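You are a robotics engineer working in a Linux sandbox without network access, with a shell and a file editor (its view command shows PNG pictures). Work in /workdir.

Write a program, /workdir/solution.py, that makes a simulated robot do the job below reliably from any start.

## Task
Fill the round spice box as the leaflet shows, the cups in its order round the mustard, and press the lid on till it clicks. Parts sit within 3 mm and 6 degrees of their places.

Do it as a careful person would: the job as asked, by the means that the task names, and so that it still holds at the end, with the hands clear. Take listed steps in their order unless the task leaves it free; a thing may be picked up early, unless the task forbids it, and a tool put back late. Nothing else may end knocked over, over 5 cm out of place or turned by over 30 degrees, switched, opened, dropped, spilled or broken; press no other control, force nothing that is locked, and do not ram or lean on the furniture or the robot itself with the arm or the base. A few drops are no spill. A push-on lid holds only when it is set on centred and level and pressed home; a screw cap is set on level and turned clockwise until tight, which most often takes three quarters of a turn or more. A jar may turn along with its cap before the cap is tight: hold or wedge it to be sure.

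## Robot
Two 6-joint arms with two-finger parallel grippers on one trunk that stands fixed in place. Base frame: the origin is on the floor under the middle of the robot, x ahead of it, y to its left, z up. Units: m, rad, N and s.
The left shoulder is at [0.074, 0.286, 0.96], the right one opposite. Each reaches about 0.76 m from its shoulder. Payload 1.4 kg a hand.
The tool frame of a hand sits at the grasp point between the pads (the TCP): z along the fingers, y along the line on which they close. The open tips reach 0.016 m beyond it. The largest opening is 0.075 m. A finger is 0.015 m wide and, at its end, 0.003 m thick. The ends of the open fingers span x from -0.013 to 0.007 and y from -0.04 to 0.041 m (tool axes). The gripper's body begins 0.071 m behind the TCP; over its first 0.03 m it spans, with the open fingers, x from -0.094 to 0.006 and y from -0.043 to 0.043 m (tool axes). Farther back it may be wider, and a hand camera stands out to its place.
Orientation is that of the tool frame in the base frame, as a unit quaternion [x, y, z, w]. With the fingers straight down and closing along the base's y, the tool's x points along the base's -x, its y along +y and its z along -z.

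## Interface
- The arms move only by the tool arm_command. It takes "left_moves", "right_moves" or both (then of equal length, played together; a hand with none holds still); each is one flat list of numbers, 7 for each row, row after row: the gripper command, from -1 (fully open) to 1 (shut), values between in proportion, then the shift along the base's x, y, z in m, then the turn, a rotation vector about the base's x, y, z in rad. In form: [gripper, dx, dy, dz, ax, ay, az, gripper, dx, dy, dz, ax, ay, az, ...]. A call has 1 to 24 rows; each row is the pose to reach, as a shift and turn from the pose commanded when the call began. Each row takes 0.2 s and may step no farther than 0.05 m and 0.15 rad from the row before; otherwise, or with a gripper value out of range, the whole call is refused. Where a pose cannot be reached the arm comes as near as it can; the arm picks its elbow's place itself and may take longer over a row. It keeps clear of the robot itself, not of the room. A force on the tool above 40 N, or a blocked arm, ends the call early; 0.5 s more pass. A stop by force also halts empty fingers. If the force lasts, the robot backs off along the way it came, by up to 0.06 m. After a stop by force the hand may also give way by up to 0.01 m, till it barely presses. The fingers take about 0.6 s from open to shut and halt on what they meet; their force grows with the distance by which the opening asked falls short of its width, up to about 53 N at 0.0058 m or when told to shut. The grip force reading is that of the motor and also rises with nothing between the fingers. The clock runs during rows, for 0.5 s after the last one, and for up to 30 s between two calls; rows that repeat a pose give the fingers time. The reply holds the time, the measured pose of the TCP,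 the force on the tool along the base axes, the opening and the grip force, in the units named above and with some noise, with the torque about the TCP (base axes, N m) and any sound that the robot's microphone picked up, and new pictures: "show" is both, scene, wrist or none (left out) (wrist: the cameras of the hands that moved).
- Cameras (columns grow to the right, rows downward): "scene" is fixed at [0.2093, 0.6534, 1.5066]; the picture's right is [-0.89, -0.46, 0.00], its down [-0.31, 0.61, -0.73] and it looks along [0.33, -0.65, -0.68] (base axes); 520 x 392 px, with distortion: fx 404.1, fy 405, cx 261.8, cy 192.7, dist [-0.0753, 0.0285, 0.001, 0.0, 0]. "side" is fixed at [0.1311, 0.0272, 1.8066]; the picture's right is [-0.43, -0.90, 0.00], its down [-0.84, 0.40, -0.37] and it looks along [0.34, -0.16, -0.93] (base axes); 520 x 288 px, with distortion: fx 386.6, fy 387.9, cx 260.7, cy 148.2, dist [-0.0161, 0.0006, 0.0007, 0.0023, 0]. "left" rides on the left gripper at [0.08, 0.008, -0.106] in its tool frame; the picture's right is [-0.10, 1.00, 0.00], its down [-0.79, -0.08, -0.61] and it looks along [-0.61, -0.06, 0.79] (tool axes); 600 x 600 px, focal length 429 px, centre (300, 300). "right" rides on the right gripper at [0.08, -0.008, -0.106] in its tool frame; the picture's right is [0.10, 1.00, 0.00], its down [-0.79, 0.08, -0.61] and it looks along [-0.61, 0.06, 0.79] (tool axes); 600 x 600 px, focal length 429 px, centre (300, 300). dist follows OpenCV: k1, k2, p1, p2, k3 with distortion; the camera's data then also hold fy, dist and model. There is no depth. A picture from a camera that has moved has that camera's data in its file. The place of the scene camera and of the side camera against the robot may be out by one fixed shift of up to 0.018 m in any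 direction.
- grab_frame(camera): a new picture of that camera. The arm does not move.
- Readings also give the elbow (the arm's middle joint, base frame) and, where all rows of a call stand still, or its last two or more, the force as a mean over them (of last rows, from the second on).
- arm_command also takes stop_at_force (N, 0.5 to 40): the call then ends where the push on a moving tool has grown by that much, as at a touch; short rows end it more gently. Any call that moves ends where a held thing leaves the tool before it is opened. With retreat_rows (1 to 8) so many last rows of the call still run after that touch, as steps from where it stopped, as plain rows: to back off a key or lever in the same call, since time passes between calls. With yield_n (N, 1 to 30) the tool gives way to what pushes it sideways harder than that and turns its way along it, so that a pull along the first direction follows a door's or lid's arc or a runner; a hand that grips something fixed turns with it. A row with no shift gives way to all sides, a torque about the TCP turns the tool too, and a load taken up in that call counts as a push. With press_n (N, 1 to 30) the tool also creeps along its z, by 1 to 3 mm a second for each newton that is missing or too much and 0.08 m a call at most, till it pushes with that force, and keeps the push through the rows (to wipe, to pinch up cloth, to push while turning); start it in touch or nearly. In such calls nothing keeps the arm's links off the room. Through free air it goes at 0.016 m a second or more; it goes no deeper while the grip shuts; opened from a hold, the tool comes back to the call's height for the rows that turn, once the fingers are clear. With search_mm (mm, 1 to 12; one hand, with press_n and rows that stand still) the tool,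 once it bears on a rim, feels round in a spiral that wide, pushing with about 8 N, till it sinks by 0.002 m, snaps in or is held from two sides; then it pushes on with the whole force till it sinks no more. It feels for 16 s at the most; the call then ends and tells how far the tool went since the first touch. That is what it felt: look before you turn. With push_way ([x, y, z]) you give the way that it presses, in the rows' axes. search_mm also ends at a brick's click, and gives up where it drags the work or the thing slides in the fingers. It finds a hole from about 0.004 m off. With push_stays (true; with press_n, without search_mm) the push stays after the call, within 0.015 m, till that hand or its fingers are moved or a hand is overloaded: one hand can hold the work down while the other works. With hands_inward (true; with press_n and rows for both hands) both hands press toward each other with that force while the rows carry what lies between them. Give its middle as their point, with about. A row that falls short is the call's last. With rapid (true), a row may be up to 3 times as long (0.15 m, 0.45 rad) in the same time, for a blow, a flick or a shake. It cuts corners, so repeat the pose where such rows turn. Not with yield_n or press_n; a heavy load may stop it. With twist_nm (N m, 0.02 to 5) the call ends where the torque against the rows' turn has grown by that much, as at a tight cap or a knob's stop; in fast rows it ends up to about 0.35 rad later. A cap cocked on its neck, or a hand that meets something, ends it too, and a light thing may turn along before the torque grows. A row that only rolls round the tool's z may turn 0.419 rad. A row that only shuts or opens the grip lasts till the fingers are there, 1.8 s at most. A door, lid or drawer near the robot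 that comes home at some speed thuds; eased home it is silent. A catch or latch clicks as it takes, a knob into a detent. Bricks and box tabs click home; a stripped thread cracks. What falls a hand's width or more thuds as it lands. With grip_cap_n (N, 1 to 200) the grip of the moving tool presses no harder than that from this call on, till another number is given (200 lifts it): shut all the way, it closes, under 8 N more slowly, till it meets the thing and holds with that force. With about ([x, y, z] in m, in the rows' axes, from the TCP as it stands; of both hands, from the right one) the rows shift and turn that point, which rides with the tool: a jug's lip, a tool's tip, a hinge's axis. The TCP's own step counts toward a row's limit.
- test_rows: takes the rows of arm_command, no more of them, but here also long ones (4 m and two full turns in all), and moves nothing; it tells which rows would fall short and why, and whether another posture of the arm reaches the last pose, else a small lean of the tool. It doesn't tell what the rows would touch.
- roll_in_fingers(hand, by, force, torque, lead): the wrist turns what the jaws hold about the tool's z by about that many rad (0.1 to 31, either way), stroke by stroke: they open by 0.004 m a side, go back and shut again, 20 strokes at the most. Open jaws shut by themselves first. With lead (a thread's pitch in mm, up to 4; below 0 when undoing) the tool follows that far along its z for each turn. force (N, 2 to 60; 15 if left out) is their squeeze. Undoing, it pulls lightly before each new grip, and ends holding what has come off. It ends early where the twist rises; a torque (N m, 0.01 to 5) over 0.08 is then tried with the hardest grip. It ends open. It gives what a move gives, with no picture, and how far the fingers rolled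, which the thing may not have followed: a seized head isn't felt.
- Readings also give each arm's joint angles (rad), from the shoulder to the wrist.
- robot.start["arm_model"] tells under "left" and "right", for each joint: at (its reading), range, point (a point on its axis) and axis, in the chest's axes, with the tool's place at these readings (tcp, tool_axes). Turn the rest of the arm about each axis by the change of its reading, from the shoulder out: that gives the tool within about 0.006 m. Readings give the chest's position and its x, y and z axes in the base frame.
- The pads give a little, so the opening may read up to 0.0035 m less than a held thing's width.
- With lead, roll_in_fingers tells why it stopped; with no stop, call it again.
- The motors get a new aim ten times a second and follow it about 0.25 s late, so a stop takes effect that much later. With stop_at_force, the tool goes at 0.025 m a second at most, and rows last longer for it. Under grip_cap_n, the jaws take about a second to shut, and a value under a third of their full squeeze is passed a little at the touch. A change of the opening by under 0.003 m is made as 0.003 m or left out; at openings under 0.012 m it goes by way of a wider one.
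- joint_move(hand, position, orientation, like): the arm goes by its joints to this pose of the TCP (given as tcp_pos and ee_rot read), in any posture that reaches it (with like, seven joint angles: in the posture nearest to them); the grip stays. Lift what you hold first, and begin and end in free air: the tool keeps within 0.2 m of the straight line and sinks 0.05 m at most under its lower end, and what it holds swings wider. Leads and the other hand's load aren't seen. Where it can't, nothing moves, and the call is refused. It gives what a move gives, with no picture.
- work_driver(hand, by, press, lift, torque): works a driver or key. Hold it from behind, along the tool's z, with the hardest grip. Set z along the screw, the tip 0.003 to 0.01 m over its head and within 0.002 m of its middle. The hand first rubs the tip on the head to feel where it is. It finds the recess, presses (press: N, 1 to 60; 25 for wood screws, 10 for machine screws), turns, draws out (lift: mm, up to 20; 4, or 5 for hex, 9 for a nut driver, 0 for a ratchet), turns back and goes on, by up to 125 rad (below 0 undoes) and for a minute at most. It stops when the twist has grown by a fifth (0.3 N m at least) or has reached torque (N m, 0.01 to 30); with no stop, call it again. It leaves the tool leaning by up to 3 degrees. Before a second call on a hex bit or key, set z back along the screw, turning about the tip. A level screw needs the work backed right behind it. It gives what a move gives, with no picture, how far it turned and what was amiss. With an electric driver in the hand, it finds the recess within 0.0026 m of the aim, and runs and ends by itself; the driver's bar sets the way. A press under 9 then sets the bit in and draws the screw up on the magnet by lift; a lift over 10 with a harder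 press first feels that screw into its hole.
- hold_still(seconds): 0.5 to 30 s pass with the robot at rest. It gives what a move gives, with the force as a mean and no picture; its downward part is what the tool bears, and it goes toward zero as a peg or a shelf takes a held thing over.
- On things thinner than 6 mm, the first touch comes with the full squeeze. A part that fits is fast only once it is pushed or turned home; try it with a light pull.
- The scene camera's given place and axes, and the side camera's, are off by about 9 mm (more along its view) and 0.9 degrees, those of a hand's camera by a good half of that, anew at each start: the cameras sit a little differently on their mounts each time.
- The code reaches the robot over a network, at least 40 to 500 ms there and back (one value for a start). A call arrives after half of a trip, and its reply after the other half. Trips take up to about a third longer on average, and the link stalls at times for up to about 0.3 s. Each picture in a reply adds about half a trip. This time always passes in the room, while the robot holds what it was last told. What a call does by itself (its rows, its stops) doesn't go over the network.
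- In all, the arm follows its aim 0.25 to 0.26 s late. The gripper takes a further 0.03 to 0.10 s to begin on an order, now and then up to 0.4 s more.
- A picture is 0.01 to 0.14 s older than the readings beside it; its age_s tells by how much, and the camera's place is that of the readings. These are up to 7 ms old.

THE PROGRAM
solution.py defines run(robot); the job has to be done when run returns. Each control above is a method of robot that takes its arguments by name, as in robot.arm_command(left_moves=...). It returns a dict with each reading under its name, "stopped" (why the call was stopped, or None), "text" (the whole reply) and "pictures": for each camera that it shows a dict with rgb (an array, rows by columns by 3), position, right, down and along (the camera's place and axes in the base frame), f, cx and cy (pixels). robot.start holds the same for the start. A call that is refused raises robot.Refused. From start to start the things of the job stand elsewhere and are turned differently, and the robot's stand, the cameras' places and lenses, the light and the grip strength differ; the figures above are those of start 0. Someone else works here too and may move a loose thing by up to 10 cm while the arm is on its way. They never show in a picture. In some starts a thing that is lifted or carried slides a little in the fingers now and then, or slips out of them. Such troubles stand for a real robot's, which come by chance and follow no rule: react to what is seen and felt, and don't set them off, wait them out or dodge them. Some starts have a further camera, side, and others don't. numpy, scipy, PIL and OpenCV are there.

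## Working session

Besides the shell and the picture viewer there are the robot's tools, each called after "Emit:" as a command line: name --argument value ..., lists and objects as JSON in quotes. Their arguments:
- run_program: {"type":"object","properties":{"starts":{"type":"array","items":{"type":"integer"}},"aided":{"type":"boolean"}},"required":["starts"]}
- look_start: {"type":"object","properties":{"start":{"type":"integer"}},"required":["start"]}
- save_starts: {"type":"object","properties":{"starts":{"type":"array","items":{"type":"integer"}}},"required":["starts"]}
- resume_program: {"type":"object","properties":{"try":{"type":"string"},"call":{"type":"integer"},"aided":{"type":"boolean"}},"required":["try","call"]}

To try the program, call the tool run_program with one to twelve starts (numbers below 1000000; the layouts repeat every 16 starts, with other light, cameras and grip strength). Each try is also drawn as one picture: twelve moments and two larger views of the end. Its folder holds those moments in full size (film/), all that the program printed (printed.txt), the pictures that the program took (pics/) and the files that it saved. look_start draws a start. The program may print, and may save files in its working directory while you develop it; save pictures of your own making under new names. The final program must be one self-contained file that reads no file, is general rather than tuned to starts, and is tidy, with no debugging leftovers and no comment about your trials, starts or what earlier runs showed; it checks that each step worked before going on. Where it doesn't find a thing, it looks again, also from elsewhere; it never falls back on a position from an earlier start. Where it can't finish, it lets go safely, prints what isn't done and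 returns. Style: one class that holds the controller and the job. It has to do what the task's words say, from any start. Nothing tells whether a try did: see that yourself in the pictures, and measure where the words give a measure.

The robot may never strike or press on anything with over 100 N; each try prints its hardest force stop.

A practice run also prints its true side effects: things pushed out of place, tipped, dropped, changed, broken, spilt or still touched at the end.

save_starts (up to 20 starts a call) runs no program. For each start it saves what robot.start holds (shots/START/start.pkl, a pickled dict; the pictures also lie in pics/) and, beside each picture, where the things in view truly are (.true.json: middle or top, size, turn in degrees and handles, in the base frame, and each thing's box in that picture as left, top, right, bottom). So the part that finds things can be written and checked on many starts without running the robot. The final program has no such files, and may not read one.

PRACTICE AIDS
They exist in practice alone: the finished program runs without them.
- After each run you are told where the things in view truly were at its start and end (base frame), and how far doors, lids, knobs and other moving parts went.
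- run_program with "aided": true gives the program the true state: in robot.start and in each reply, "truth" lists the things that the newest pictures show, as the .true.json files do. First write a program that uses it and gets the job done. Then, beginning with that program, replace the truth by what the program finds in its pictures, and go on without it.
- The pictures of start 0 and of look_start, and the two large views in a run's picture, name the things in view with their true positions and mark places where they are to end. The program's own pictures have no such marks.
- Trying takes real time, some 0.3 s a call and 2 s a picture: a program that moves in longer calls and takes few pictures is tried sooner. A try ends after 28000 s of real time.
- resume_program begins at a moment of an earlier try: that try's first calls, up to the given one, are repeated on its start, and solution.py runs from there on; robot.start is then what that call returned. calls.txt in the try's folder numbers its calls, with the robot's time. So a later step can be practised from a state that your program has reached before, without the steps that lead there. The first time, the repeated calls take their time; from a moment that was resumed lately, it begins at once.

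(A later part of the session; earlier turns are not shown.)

View /workdir/tmp/a.png

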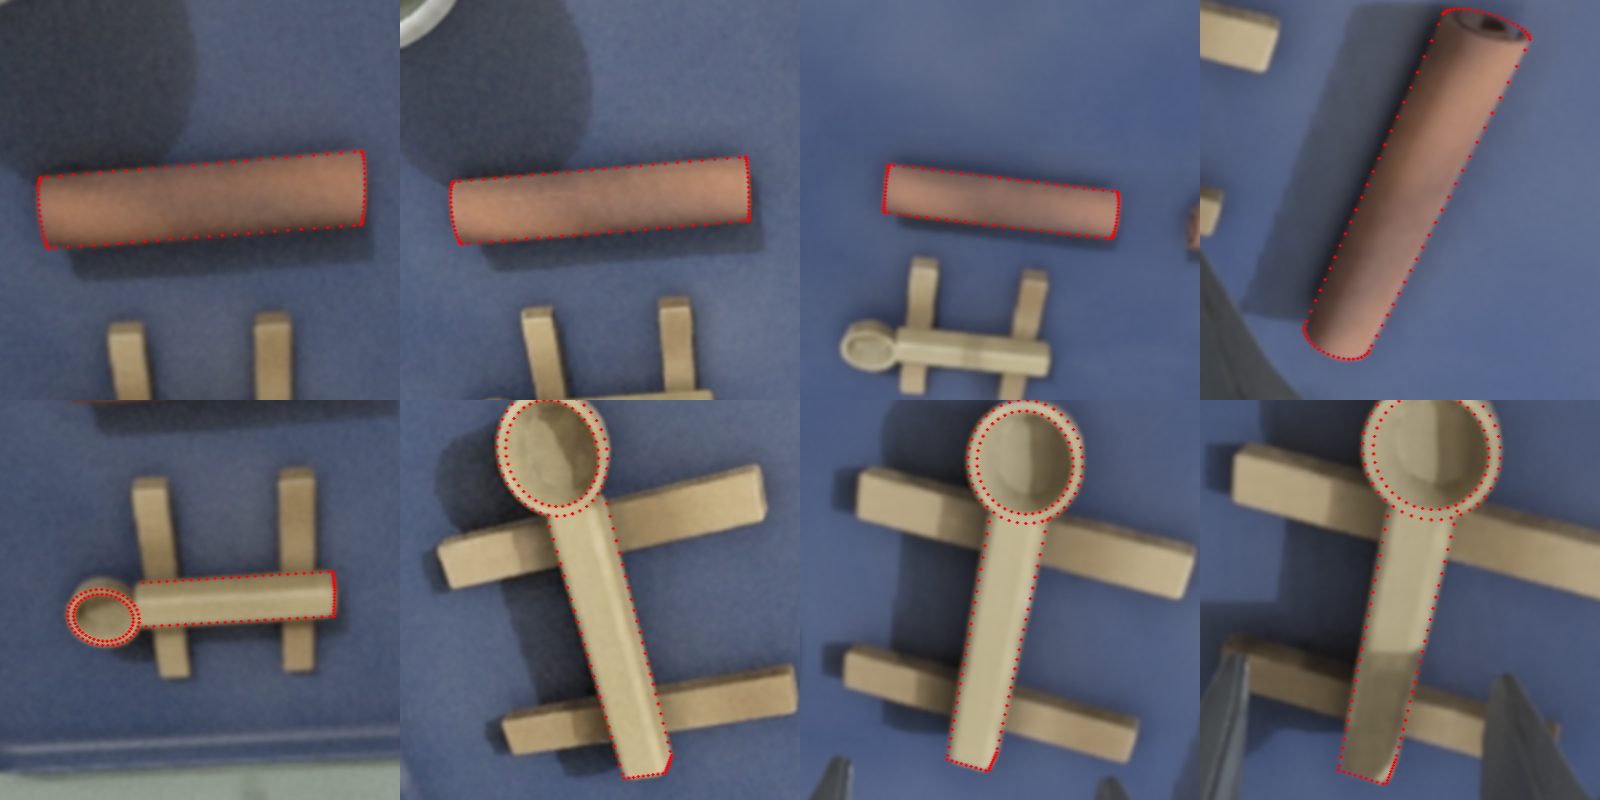

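```bash
cd /workdir && ls -la . src dev
```

```text
.:
total 56
drwxr-xr-x  9 agent agent  4096 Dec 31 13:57 .
drwxr-xr-x 22 root  root   4096 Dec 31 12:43 ..
drwxr-xr-x  2 agent agent  4096 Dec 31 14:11 dev
drwxr-xr-x  2 agent agent  4096 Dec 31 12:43 pics
drwxr-xr-x 17 agent agent  4096 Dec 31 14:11 runs
drwxr-xr-x 18 agent agent  4096 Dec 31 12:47 shots
-rw-r--r--  1 agent agent 12371 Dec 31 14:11 solution.py
drwxr-xr-x  2 agent agent  4096 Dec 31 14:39 src
drwxr-xr-x  3 agent agent  4096 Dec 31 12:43 start0
drwxr-xr-x  2 agent agent  4096 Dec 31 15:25 tmp

dev:
total 72
drwxr-xr-x 2 agent agent 4096 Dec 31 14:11 .
drwxr-xr-x 9 agent agent 4096 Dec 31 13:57 ..
-rw-r--r-- 1 agent agent 2165 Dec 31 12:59 base.py
-rw-r--r-- 1 agent agent 4934 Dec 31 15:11 dv.py
-rw-r--r-- 1 agent agent 1108 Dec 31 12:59 e1.py
-rw-r--r-- 1 agent agent 1379 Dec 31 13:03 e2.py
-rw-r--r-- 1 agent agent 1182 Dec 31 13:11 e3.py
-rw-r--r-- 1 agent agent 1269 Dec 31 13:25 e4.py
-rw-r--r-- 1 agent agent 3334 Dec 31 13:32 e5.py
-rw-r--r-- 1 agent agent 1533 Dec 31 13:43 e5b.py
-rw-r--r-- 1 agent agent 2622 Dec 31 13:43 e6.py
-rw-r--r-- 1 agent agent 3725 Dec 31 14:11 e7.py
-rw-r--r-- 1 agent agent 1942 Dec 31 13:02 kin.py
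-rw-r--r-- 1 agent agent  469 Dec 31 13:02 mont.py
-rw-r--r-- 1 agent agent 1079 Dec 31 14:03 rec.py
-rw-r--r-- 1 agent agent  821 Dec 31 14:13 sh.py
-rw-r--r-- 1 agent agent 2281 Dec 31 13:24 vis0.py

src:
total 40
drwxr-xr-x 2 agent agent 4096 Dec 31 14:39 .
drwxr-xr-x 9 agent agent 4096 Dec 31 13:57 ..
-rw-r--r-- 1 agent agent 8602 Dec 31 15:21 a_geo.py
-rw-r--r-- 1 agent agent 7654 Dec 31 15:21 b1_vis.py
-rw-r--r-- 1 agent agent 4918 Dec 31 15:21 b2_shapes.py
-rw-r--r-- 1 agent agent 1822 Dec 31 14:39 b3_cal.py
```

```bash
cd /workdir && cat src/a_geo.py
```

```text
"""Fill the round spice box as its leaflet shows and press the lid on.

Each arm first calibrates its joints and its camera on the round things in view. Every part is then
picked, measured in the fingers and steered to its place by the hand camera, and checked there.
Poses are 4 x 4 matrices in the base frame; lengths are in metres.
"""
from types import SimpleNamespace

import cv2
import numpy as np
from numpy.linalg import inv, norm
from scipy.optimize import least_squares
from scipy.spatial.transform import Rotation

DEG = np.pi / 180
X, Y, Z = np.eye(3)
SQUARE = ((-1, -1), (1, -1), (1, 1), (-1, 1), (-1, -1))

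# The leaflet: the cups clockwise round the mustard, and the spoon's slot over the last of them.
RING = ("urad dal", "chilli", "turmeric", "chana dal", "fennel", "cumin")
CUPS = ("mustard",) + RING
STICKS = ("first stick", "second stick")
RING_RADIUS, SLOT_RADIUS = 0.0505, 0.042

# The parts. Cups, box and plate have their origin in the middle of their rim; the x of box and plate
# points to the last cup and the spoon's slot. The lid has its origin in the middle of its lower edge.
# Sticks and spoon have theirs in their middle, with x along them, toward the spoon's bowl.
CUP_RADIUS, CUP_INSIDE, CUP_HEIGHT = 0.024, 0.0203, 0.036
BOX_RADIUS, BOX_INSIDE, BOX_HEIGHT = 0.0796, 0.076, 0.048
PLATE_RADIUS, PLATE_FLOOR = 0.0795, -0.005
LID_RADIUS = 0.084
TRAY_FLOOR = 0.004

# The spices beside the steel of their cups, as logarithms: red, red over green, green over blue.
COLOURS = {"mustard": (-1.2, 0.03, 0.0), "urad dal": (-0.2, 0.03, 0.1), "chilli": (-0.4, 0.69, 0.06),
           "turmeric": (-0.3, 0.27, 0.8), "chana dal": (-0.45, 0.37, 0.47), "fennel": (-0.7, -0.12, 0.37),
           "cumin": (-0.85, 0.19, 0.25)}

# A finger's outline in the hand's picture, in tool axes; y counts outward from the pad.
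FINGER_OUTLINE = np.array([(-0.026, 0, -0.0136), (-0.005, 0, 0.0138), (0.0063, 0, 0.015),
                           (0.006, 0.0028, 0.016), (0.006, 0.0084, -0.011), (0.006, 0.0186, -0.036)])
FINGER_ROOT = np.array([(0.006, 0.027, -0.058), (-0.09, 0.027, -0.058), (-0.09, 0, -0.058)])
WIDE_OPEN = 0.075
PAD = np.array((-0.001, 0, 0.010))  # where the fingers take hold, in tool axes
SIGHT = np.array((0, -0.3, 0.954))  # the line of sight past the fingers, in camera axes
JOINTS = [0, 1, 3, 4, 5, 6]
JOINT_LAG = np.array([0.0017, 0.0055, 0.0035, 0.0035, 0.0035, 0.0015])


def turn(vector):
    """The pose that turns by a rotation vector."""
    pose = np.eye(4)
    pose[:3, :3] = cv2.Rodrigues(np.asarray(vector, float))[0]
    return pose


def shift(vector):
    """The pose that shifts by a vector."""
    pose = np.eye(4)
    pose[:3, 3] = vector
    return pose


def origin(pose):
    return pose[:3, 3].copy()


def placed(pose, point):
    """The pose with its origin moved to the point."""
    return shift(point - origin(pose)) @ pose


def nudged(pose, change):
    """The pose shifted by change[:3] and turned about its origin by change[3:]."""
    return placed(turn(change[3:]) @ pose, origin(pose) + change[:3])


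def difference(goal, pose):
    """The change that nudges the pose to the goal."""
    rotation = Rotation.from_matrix(goal[:3, :3] @ pose[:3, :3].T)
    return np.r_[origin(goal) - origin(pose), rotation.as_rotvec()]


def apply(pose, points):
    return np.asarray(points) @ pose[:3, :3].T + pose[:3, 3]


def unit(vectors):
    return vectors / (norm(vectors, axis=-1, keepdims=True) + 1e-12)


def bearing(vector):
    return np.arctan2(vector[1], vector[0])


def toward(angle):
    return np.stack([np.cos(angle), np.sin(angle), np.zeros_like(angle)], -1)


def wrapped(angle, period=2 * np.pi):
    return (angle + period / 2) % period - period / 2


def hand_down(heading, tilt, lean=0.0):
    """Fingers down and camera behind; tilted toward the heading, then leant about it."""
    return turn(Z * heading) @ turn(X * lean) @ turn(Y * (np.pi - tilt))


def read_tool(reading, hand):
    """The tool's pose as the motors tell it."""
    return placed(turn(Rotation.from_quat(reading[hand + "_ee_rot"]).as_rotvec()), reading[hand + "_tcp_pos"])


def read_camera(picture):
    axes = np.array([picture["right"], picture["down"], picture["along"]]).T
    return placed(turn(Rotation.from_matrix(axes).as_rotvec()), picture["position"])


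def read_arm(start, hand):
    """An arm's dimensions, from the robot's own model of it, and its state."""
    model, chest = start["arm_model"][hand], np.array(start["chest position"])
    points = np.array(model["point"])[JOINTS] + chest
    axes = unit(np.array(model["axis"])[JOINTS])
    tool = shift(np.array(model["tcp"]) + chest)
    tool[:3, :3] = Rotation.from_matrix(np.array(model["tool_axes"]).T).as_matrix()
    wrist = points[5] + axes[5] * ((points[4] - points[5]) @ axes[5])
    arm = SimpleNamespace(
        points=points, axes=axes, tool=tool, at=np.array(model["at"])[JOINTS],
        limits=np.array(model["range"])[JOINTS], wrist=apply(inv(tool), wrist),
        shoulder=norm((points[1] - points[0])[:2]), upper=norm(points[2] - points[1]),
        fore=norm(points[3] - points[2]), link=norm(wrist - points[3]), sign=np.ones(6), zero=np.zeros(6),
        hand=hand, mount=inv(read_tool(start, hand)) @ read_camera(start["pictures"][hand]),
        stand=np.eye(4), offsets=np.zeros(6), gains=np.zeros(6), middle=np.zeros(6),
        lag=np.zeros(6), opening=WIDE_OPEN)
    angles = joints_for(arm, tool)[0]
    arm.sign = np.sign(joints_for(arm, tool_at(arm, arm.at + 0.02))[0] - angles)
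    arm.zero = arm.at - arm.sign * angles
    return arm


def tool_at(arm, joints):
    """Forward kinematics."""
    pose = np.eye(4)
    for point, axis, angle in zip(arm.points, arm.axes, joints - arm.at):
        link = turn(axis * angle)
        link[:3, 3] = point - link[:3, :3] @ point
        pose = pose @ link
    return pose @ arm.tool


def joints_for(arm, pose):
    """Inverse kinematics, elbow up: the joint angles, and how much reach is to spare."""
    wrist = apply(pose, arm.wrist) - arm.points[0]
    swing = bearing(wrist)
    out, side, along = toward(swing), toward(swing + np.pi / 2), pose[:3, 2]
    pitch = np.arctan2(along @ out, along[2]) % (2 * np.pi)
    ahead = wrist @ out - arm.shoulder - arm.link * np.sin(pitch)
    up = wrist[2] + arm.points[0, 2] - arm.points[1, 2] - arm.link * np.cos(pitch)
    span = np.hypot(ahead, up)
    elbow = np.arccos(np.clip((span ** 2 - arm.upper ** 2 - arm.fore ** 2) / (2 * arm.upper * arm.fore), -1, 1))
    shoulder = np.arctan2(ahead, up) - np.arctan2(arm.fore * np.sin(elbow), arm.upper + arm.fore * np.cos(elbow))
    roll = np.arctan2(side @ pose[:3, 0], side @ pose[:3, 1])
    angles = np.array([swing, shoulder, elbow, pitch - shoulder - elbow, np.arcsin(along @ side), roll])
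    return arm.zero + arm.sign * angles, arm.upper + arm.fore - span


def true_tool(arm, joints):
    """Where the tool truly is when the joints read these angles."""
    return arm.stand @ tool_at(arm, joints + arm.offsets + arm.gains * (joints - arm.middle))


def readings_for(arm, pose):
    """The angles that the joints read when the tool truly is at this pose."""
    angles = joints_for(arm, inv(arm.stand) @ pose)[0]
    return (angles - arm.offsets + arm.gains * arm.middle) / (1 + arm.gains)


def leeway(arm, pose):
    """About how far the pose is from being out of the arm's reach."""
    angles = readings_for(arm, pose)
    room = np.minimum(angles - arm.limits[:, 0], arm.limits[:, 1] - angles).min()
    return min(joints_for(arm, inv(arm.stand) @ pose)[1] - 0.008, 0.15 * (room - 0.04))


def pulled_in(arm, pose):
    """The pose, drawn toward the arm's foot as far as it takes to reach it."""
    for _ in range(150):
        inward = (arm.points[0] - origin(pose)) * (1, 1, 0)
        if leeway(arm, pose) >= 0 or norm(inward) < 0.25:
            break
        pose = shift(0.002 * unit(inward)) @ pose
    return pose


def path(arm, start, end, pace):
    """The tool's poses along a straight line between two sets of joint angles."""
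    first, last = tool_at(arm, start), tool_at(arm, end)
    spin = (end - start)[0] - (end - start)[5]
    spin += wrapped(bearing(last[:3, 1]) - bearing(first[:3, 1]) - spin)
    change = difference(placed(turn(-spin * Z) @ last, origin(last)), first)
    count = int(max(norm(change[:3]) / pace, (abs(spin) + norm(change[3:])) / 0.13)) + 1
    between = [nudged(nudged(first, change * share), np.r_[0, 0, 0, spin * share * Z])
               for share in np.arange(1, count) / count]
    return [first] + [pulled_in(arm, pose) for pose in between] + [last]
```

```bash
cd /workdir && cat src/b1_vis.py src/b2_shapes.py src/b3_cal.py
```

```text
def make_view(picture, pose):
    """A picture made ready for measuring; "tone" holds brightness and two colour differences."""
    rgb = cv2.GaussianBlur(np.asarray(picture["rgb"], np.float32), (0, 0), 0.8)
    tone = rgb @ np.array([[1 / 3, 1, -0.5], [1 / 3, -1, -0.5], [1 / 3, 0, 1]], np.float32)
    tone[..., 1:] = cv2.GaussianBlur(tone[..., 1:], (0, 0), 0.8)
    return SimpleNamespace(rgb=rgb, tone=tone, pose=pose, focal=picture["f"],
                           centre=np.array([picture["cx"], picture["cy"]]) - 0.5,
                           clear=np.pad(np.ones(np.subtract(rgb.shape[:2], 8), np.uint8), 4))


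def project(view, points):
    local = apply(inv(view.pose), points)
    return local[..., :2] / np.maximum(local[..., 2:], 0.005) * view.focal + view.centre


def lookup(image, pixels):
    """The image's values at the nearest pixels."""
    spots = np.clip(np.rint(pixels), 0, np.subtract(image.shape[1::-1], 1)).astype(int)
    return image[spots[..., 1], spots[..., 0]]


def sample(image, pixels):
    """The image's values, interpolated, at a table of pixels."""
    return cv2.remap(image, pixels.astype(np.float32), None, cv2.INTER_LINEAR)


def without(view, points, convex=True):
    """The view with the part that these points enclose marked as hidden."""
    corners = np.rint(project(view, points)).astype(np.int32)
    corners = cv2.convexHull(corners) if convex else corners
    clear = cv2.polylines(cv2.fillPoly(view.clear.copy(), [corners], 0), [corners], True, 0, 7)
    return SimpleNamespace(**{**vars(view), "clear": clear})


# An outline is a table with a row for each of its points: place, direction of the edge, and
# contrast (1: brighter to the left of the edge seen from above, -1: darker, 0: either way).

def circle(radius, height=0.0, contrast=0):
    count = round(460 * np.sqrt(radius))
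    angles = np.arange(count) * 2 * np.pi / count
    return np.c_[radius * toward(angles) + height * Z, toward(angles + np.pi / 2), np.full(count, contrast)]


def lines(corners, contrast=0, spacing=0.002):
    rows = []
    for start, end in zip(np.array(corners[:-1]), np.array(corners[1:])):
        count = max(2, round(norm(end - start) / spacing))
        rows += [[*(start + (end - start) * (k + 0.5) / count), *unit(end - start), contrast] for k in range(count)]
    return np.array(rows)


def moved(outline, pose):
    return np.c_[apply(pose, outline[:, :3]), outline[:, 3:6] @ pose[:3, :3].T, outline[:, 6]]


def rounded(outline, eye, radius):
    """The contour, on the eye's right, of a rod of this radius along the outline (below 0: on its left)."""
    return np.c_[outline[:, :3] + radius * unit(np.cross(outline[:, 3:6], eye - outline[:, :3])), outline[:, 3:]]


def facing(outline, eye, least=0.15):
    """The part of a circle round an upright wall that is turned toward the eye."""
    return outline[np.sum(unit(outline[:, :2]) * unit(eye[:2] - outline[:, :2]), 1) > least]


def bar(section, back, front, eye):
    """The contour of a bar along x, with this outline as its cross-section."""
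    section = moved(section, turn(Y * np.pi / 2))
    shows = np.sum(np.cross(section[:, 3:6], X) * (eye - section[:, :3]), 1) > 0
    sides = section[shows & ~(np.roll(shows, 1) & np.roll(shows, -1)), :3]
    return np.vstack([moved(section[shows == (eye[0] > back)], shift(back * X)),
                      moved(section[shows == (eye[0] < front)], shift(front * X)),
                      *(lines([side + back * X, side + front * X]) for side in sides)])


def trace(view, shape, pose):
    """A shape's outline as this view sees it: points, their pixels, the edges' normals and contrasts."""
    outline = moved(shape(apply(inv(pose), origin(view.pose))), pose)
    points = outline[:, :3]
    pixels = project(view, points)
    along = unit(project(view, points + 1e-4 * outline[:, 3:6]) - pixels)
    return points, pixels, np.c_[along[:, 1], -along[:, 0]], outline[:, 6]


def edge_strength(change, contrast):
    return np.where(contrast == 0, norm(change, axis=-1), np.maximum(change[..., 0] * contrast, 0))


def grid(reach, step, heights=(0.0,)):
    """Level shifts within this reach, at each of the heights."""
    line = np.arange(-round(reach / step), round(reach / step) + 1) * step
    shifts = np.stack(np.meshgrid(line, line, heights), -1).reshape(-1, 3)
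    return shifts[norm(shifts[:, :2], axis=1) <= reach + step / 2]


def match(view, shape, pose, shifts):
    """How well the shape's outline lies on edges of the picture, for each shift of the pose."""
    if not hasattr(view, "slopes"):
        tone = cv2.GaussianBlur(view.tone, (0, 0), 0.9)
        level = cv2.blur(tone[..., 0], (15, 15))[..., None] + 30
        view.slopes = [cv2.Sobel(tone, -1, k, 1 - k, scale=1 / 8) / level for k in (1, 0)]
    traced = trace(view, shape, pose)
    points, _, normals, contrast = (table[::1 + len(table) * len(shifts) // 3000000] for table in traced)
    pixels = project(view, points + shifts[:, None])
    change = lookup(view.slopes[0], pixels) * normals[:, :1] + lookup(view.slopes[1], pixels) * normals[:, 1:]
    strength, seen = edge_strength(change, contrast), lookup(view.clear, pixels)
    counts = seen.sum(1)
    return np.sum(seen * strength / (strength + 0.03), 1) / np.maximum(counts, 0.8 * counts.max() + 1)


def nearest_edges(view, pixels, normals, contrast, reach):
    """How far along its normal each pixel lies from an edge, and how distinct that edge is (0 to 1)."""
    steps = np.arange(-reach - 1, reach + 1.1, 0.5)
    profile = sample(view.tone, pixels[:, None] + normals[:, None] * steps[:, None])
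    change = (profile[:, 2:] - profile[:, :-2]) / (profile[..., :1].mean(1, keepdims=True) + 30)
    strength = edge_strength(change, contrast[:, None])
    before, here, after, steps = strength[:, :-2], strength[:, 1:-1], strength[:, 2:], steps[2:-2]
    distinct = here ** 2 / (here ** 2 + 0.015 ** 2) * (here >= before) * (here > after)
    best = np.arange(len(pixels)), np.argmax(distinct * np.sqrt(here) * np.exp(-(steps / reach) ** 2), 1)
    fine = 0.25 * (after - before)[best] / np.maximum((2 * here - before - after)[best], 1e-9)
    return steps[best[1]] + np.clip(fine, -0.25, 0.25), distinct[best] * lookup(view.clear, pixels)


def fit(view, shape, guess, doubt, shifts=None, reaches=(5, 3, 2, 2)):
    """Fit a shape to the picture's edges, from a guess whose six figures are in doubt by so much.

    Gives the pose, the share of the outline that is in view, and the share of that which lies on edges.
    """
    pose = guess
    if shifts is not None:
        pose = shift(shifts[np.argmax(match(view, shape, guess, shifts))]) @ guess
    trust = np.diag(1 / np.square(doubt))
    for reach in reaches:
        points, pixels, normals, contrast = trace(view, shape, pose)
        gaps, distinct = nearest_edges(view, pixels, normals, contrast, reach)
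        pull = np.stack([np.sum((project(view, points + 1e-5 * axis) - pixels) * normals, 1) / 1e-5
                         for axis in (X, Y, Z)], 1)
        slopes = np.c_[pull, np.cross(points - origin(pose), pull)]
        change, astray = np.zeros(6), difference(pose, guess)
        for scale in (reach, reach / 2, reach / 3):
            weights = 0.5 * distinct / (1 + ((gaps - slopes @ change) / scale) ** 2)
            change = np.linalg.solve((slopes.T * weights) @ slopes + trust, slopes.T @ (weights * gaps) - trust @ astray)
        pose = nudged(pose, change)
    seen = lookup(view.clear, pixels)
    support = np.sum(distinct * (abs(gaps - slopes @ change) < 1.0)) / max(seen.sum(), 1)
    return SimpleNamespace(pose=pose, seen=seen.mean(), support=support)


def finger_corners(opening, side, corners=FINGER_OUTLINE):
    return (corners + Y * opening / 2) * (1, side, 1)


def fingers_shape(opening):
    return lambda eye: np.vstack([lines(finger_corners(opening, side)) for side in (1, -1)])


def cup_shape(eye):
    return np.vstack([circle(CUP_RADIUS, 0, 1), circle(CUP_INSIDE, 0, -1)])


def box_wall(eye):
    return np.vstack([facing(circle(0.0835, -0.0135), eye, -0.05), facing(circle(0.0785, -0.0135), eye),
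                      facing(circle(0.0785, -0.0455), eye)])


def box_shape(eye, inside=circle(0.077, -0.041)):
    """The open box, with as much of the outline inside it as shows over its rim."""
    at_rim = inside[:, :3] - (eye - inside[:, :3]) * inside[:, 2:3] / (eye[2] - inside[:, 2:3])
    return np.vstack([box_wall(eye), circle(BOX_INSIDE, 0, -1), circle(BOX_RADIUS, -0.0002),
                      inside[norm(at_rim, axis=1) < BOX_INSIDE - 0.002]])


def flange_shape(eye):
    return np.vstack([circle(PLATE_RADIUS), circle(0.0718), circle(0.008, 0.013)])


def plate_shape(eye):
    slot = lines([(SLOT_RADIUS + 0.0115 * x, 0.0385 * y, -0.0022) for x, y in SQUARE], 1, 0.003)
    wires = np.vstack([moved(slot, turn(Z * angle * DEG)) for angle in (0, 120, 240)])
    return np.vstack([flange_shape(eye), rounded(wires, eye, 0.0012),
                      rounded(wires, eye, -0.0012) * (1, 1, 1, 1, 1, 1, -1)])


def lid_shape(eye):
    return np.vstack([circle(LID_RADIUS, 0.0315), facing(circle(0.081, 0.0345), eye, -0.3),
                      facing(circle(LID_RADIUS), eye), circle(0.013, 0.055), facing(circle(0.013, 0.0455), eye),
                      facing(circle(0.0105, 0.058), eye)])


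def stick_shape(eye):
    return bar(circle(0.007), -0.033, 0.033, eye)


def spoon_shape(eye):
    handle = bar(lines([(0.0045 * x, 0.0045 * y, 0) for x, y in SQUARE], 0, 0.001), -0.034, 0.016, eye)
    bowl = np.vstack([circle(0.0085, 0.0045), circle(0.0068, 0.0045)[::2]])
    return np.vstack([handle[handle[:, 0] < 0.0155], moved(bowl, shift(0.0255 * X))])


def drum(radius, low, high):
    return np.vstack([circle(radius, low), circle(radius, high)])[:, :3]


def view_middle(view, height):
    """The point at this height that the free part of the picture shows in its middle."""
    eye, ray = origin(view.pose), view.pose[:3, :3] @ SIGHT
    return eye + ray * (height - eye[2]) / ray[2]


def spot_shape(view, shape, height, wooden):
    """Guesses at the poses of things of this shape at this height. All but the wooden ones are round."""
    spots = view_middle(view, height) + grid(0.26, 0.002)
    pixels = project(view, spots)
    red, _, blue = lookup(view.rgb, pixels).T
    spots = spots[np.all(abs(pixels - view.centre) < view.centre, 1) & ((red > 1.3 * blue + 5) | (not wooden))]
    if not len(spots):
        return []
    turns = [turn(Z * angle * DEG) for angle in range(0, 360 if wooden else 1, 6)]
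    scores = np.array([match(view, shape, turned, spots) for turned in turns])
    guesses = []
    for _ in range(6):
        turned, spot = np.unravel_index(scores.argmax(), scores.shape)
        guesses.append(shift(spots[spot]) @ turns[turned])
        scores[:, norm(spots - spots[spot], axis=1) < 0.02] = 0
    return guesses


def spot_cups(view, height):
    """Guesses at the poses of cups: bright rings near this height, the plainest first."""
    eye = origin(view.pose)
    line = np.arange(-300, 301) * 0.001
    plane = view_middle(view, height) + np.stack(np.meshgrid(line, line, 0), -1)[:, :, 0]
    pixels = project(view, plane)
    bright = np.log(sample(view.tone, pixels)[..., 0] + 20)
    ridge = np.tanh((bright - cv2.GaussianBlur(bright, (0, 0), 3)) / 0.05) * lookup(view.clear, pixels)
    scales = np.exp(np.linspace(-0.24, 0.24, 13))
    distance = np.hypot(*np.mgrid[-32:33, -32:33])
    rings = [np.exp(-(distance - 500 * (CUP_RADIUS + CUP_INSIDE) * scale) ** 2) for scale in scales]
    scores = np.array([cv2.filter2D(ridge, -1, ring / ring.sum()) for ring in rings])
    best = scores.max(0)
    spots = np.argwhere((best > 0.5) & (best == cv2.dilate(best, np.ones((41, 41)))))
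    return [shift(eye + (plane[row, column] - eye) / scales[scores[:, row, column].argmax()])
            for row, column in sorted(spots, key=lambda spot: -best[tuple(spot)])]


def colour_at(view, points):
    """The logarithm of the typical colour at these points."""
    pixels = project(view, points)
    pixels = pixels[lookup(view.clear, pixels) >= lookup(view.clear, pixels).max()]
    return np.log(np.median(lookup(view.rgb, pixels), 0) + 5)


def spice_in(view, pose):
    """The name of the spice in the cup at this pose."""
    red, green, blue = (colour_at(view, apply(pose, grid(0.016, 0.002)))
                        - colour_at(view, apply(pose, circle(0.022)[:, :3])))
    return min(CUPS, key=lambda name: norm(np.subtract((red, red - green, green - blue), COLOURS[name]) * (0.2, 2, 1)))


def solve_calibration(arm, sightings):
    """Set the arm's joint errors and camera mount so that all sightings of a cup agree, at one height.

    A sighting is a cup's name, the joint angles as read, and the cup's place in the camera's axes.
    Gives the height of the cups' rims, and the typical disagreement that is left.
    """
    cups = np.array([CUPS.index(name) for name, _, _ in sightings])
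    postures, posture_of = np.unique([joints for _, joints, _ in sightings], axis=0, return_inverse=True)
    local = np.array([point for _, _, point in sightings])
    mount, arm.middle = arm.mount, postures.mean(0)
    doubt = np.r_[0.001, [2 * DEG] * 5, 0.01, 0.015, 0.015, 0.04, 0.015, 0.005, [0.7 * DEG] * 3]

    def places(figures):
        arm.offsets, arm.gains, arm.mount = figures[:6], figures[6:12], turn(figures[12:15]) @ mount
        cameras = np.array([true_tool(arm, joints) @ arm.mount for joints in postures])[posture_of.ravel()]
        rays = np.einsum("nij,nj->ni", cameras[:, :3, :3], local)
        return cameras[:, :3, 3] + rays, unit(rays)

    def errors(figures):
        points, rays = places(figures)
        apart = points - np.c_[figures[16:].reshape(-1, 2)[cups], np.full(len(cups), figures[15])]
        return np.c_[np.cross(apart, rays), np.sum(apart * rays, 1) / 5]

    first = places(np.zeros(15))[0]
    spots = [np.median(first[cups == cup, :2], 0) if cup in cups else (0, 0) for cup in range(len(CUPS))]
    figures = np.r_[np.zeros(15), np.median(first[:, 2]), np.ravel(spots)]
    for scale in (8, 2):
        figures = least_squares(lambda trial: np.r_[errors(trial).ravel() / 0.0005, trial[:15] / doubt],
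                                figures, loss="cauchy", f_scale=scale, x_scale=0.01, max_nfev=60).x
    return figures[15], np.median(norm(errors(figures), axis=1))
```

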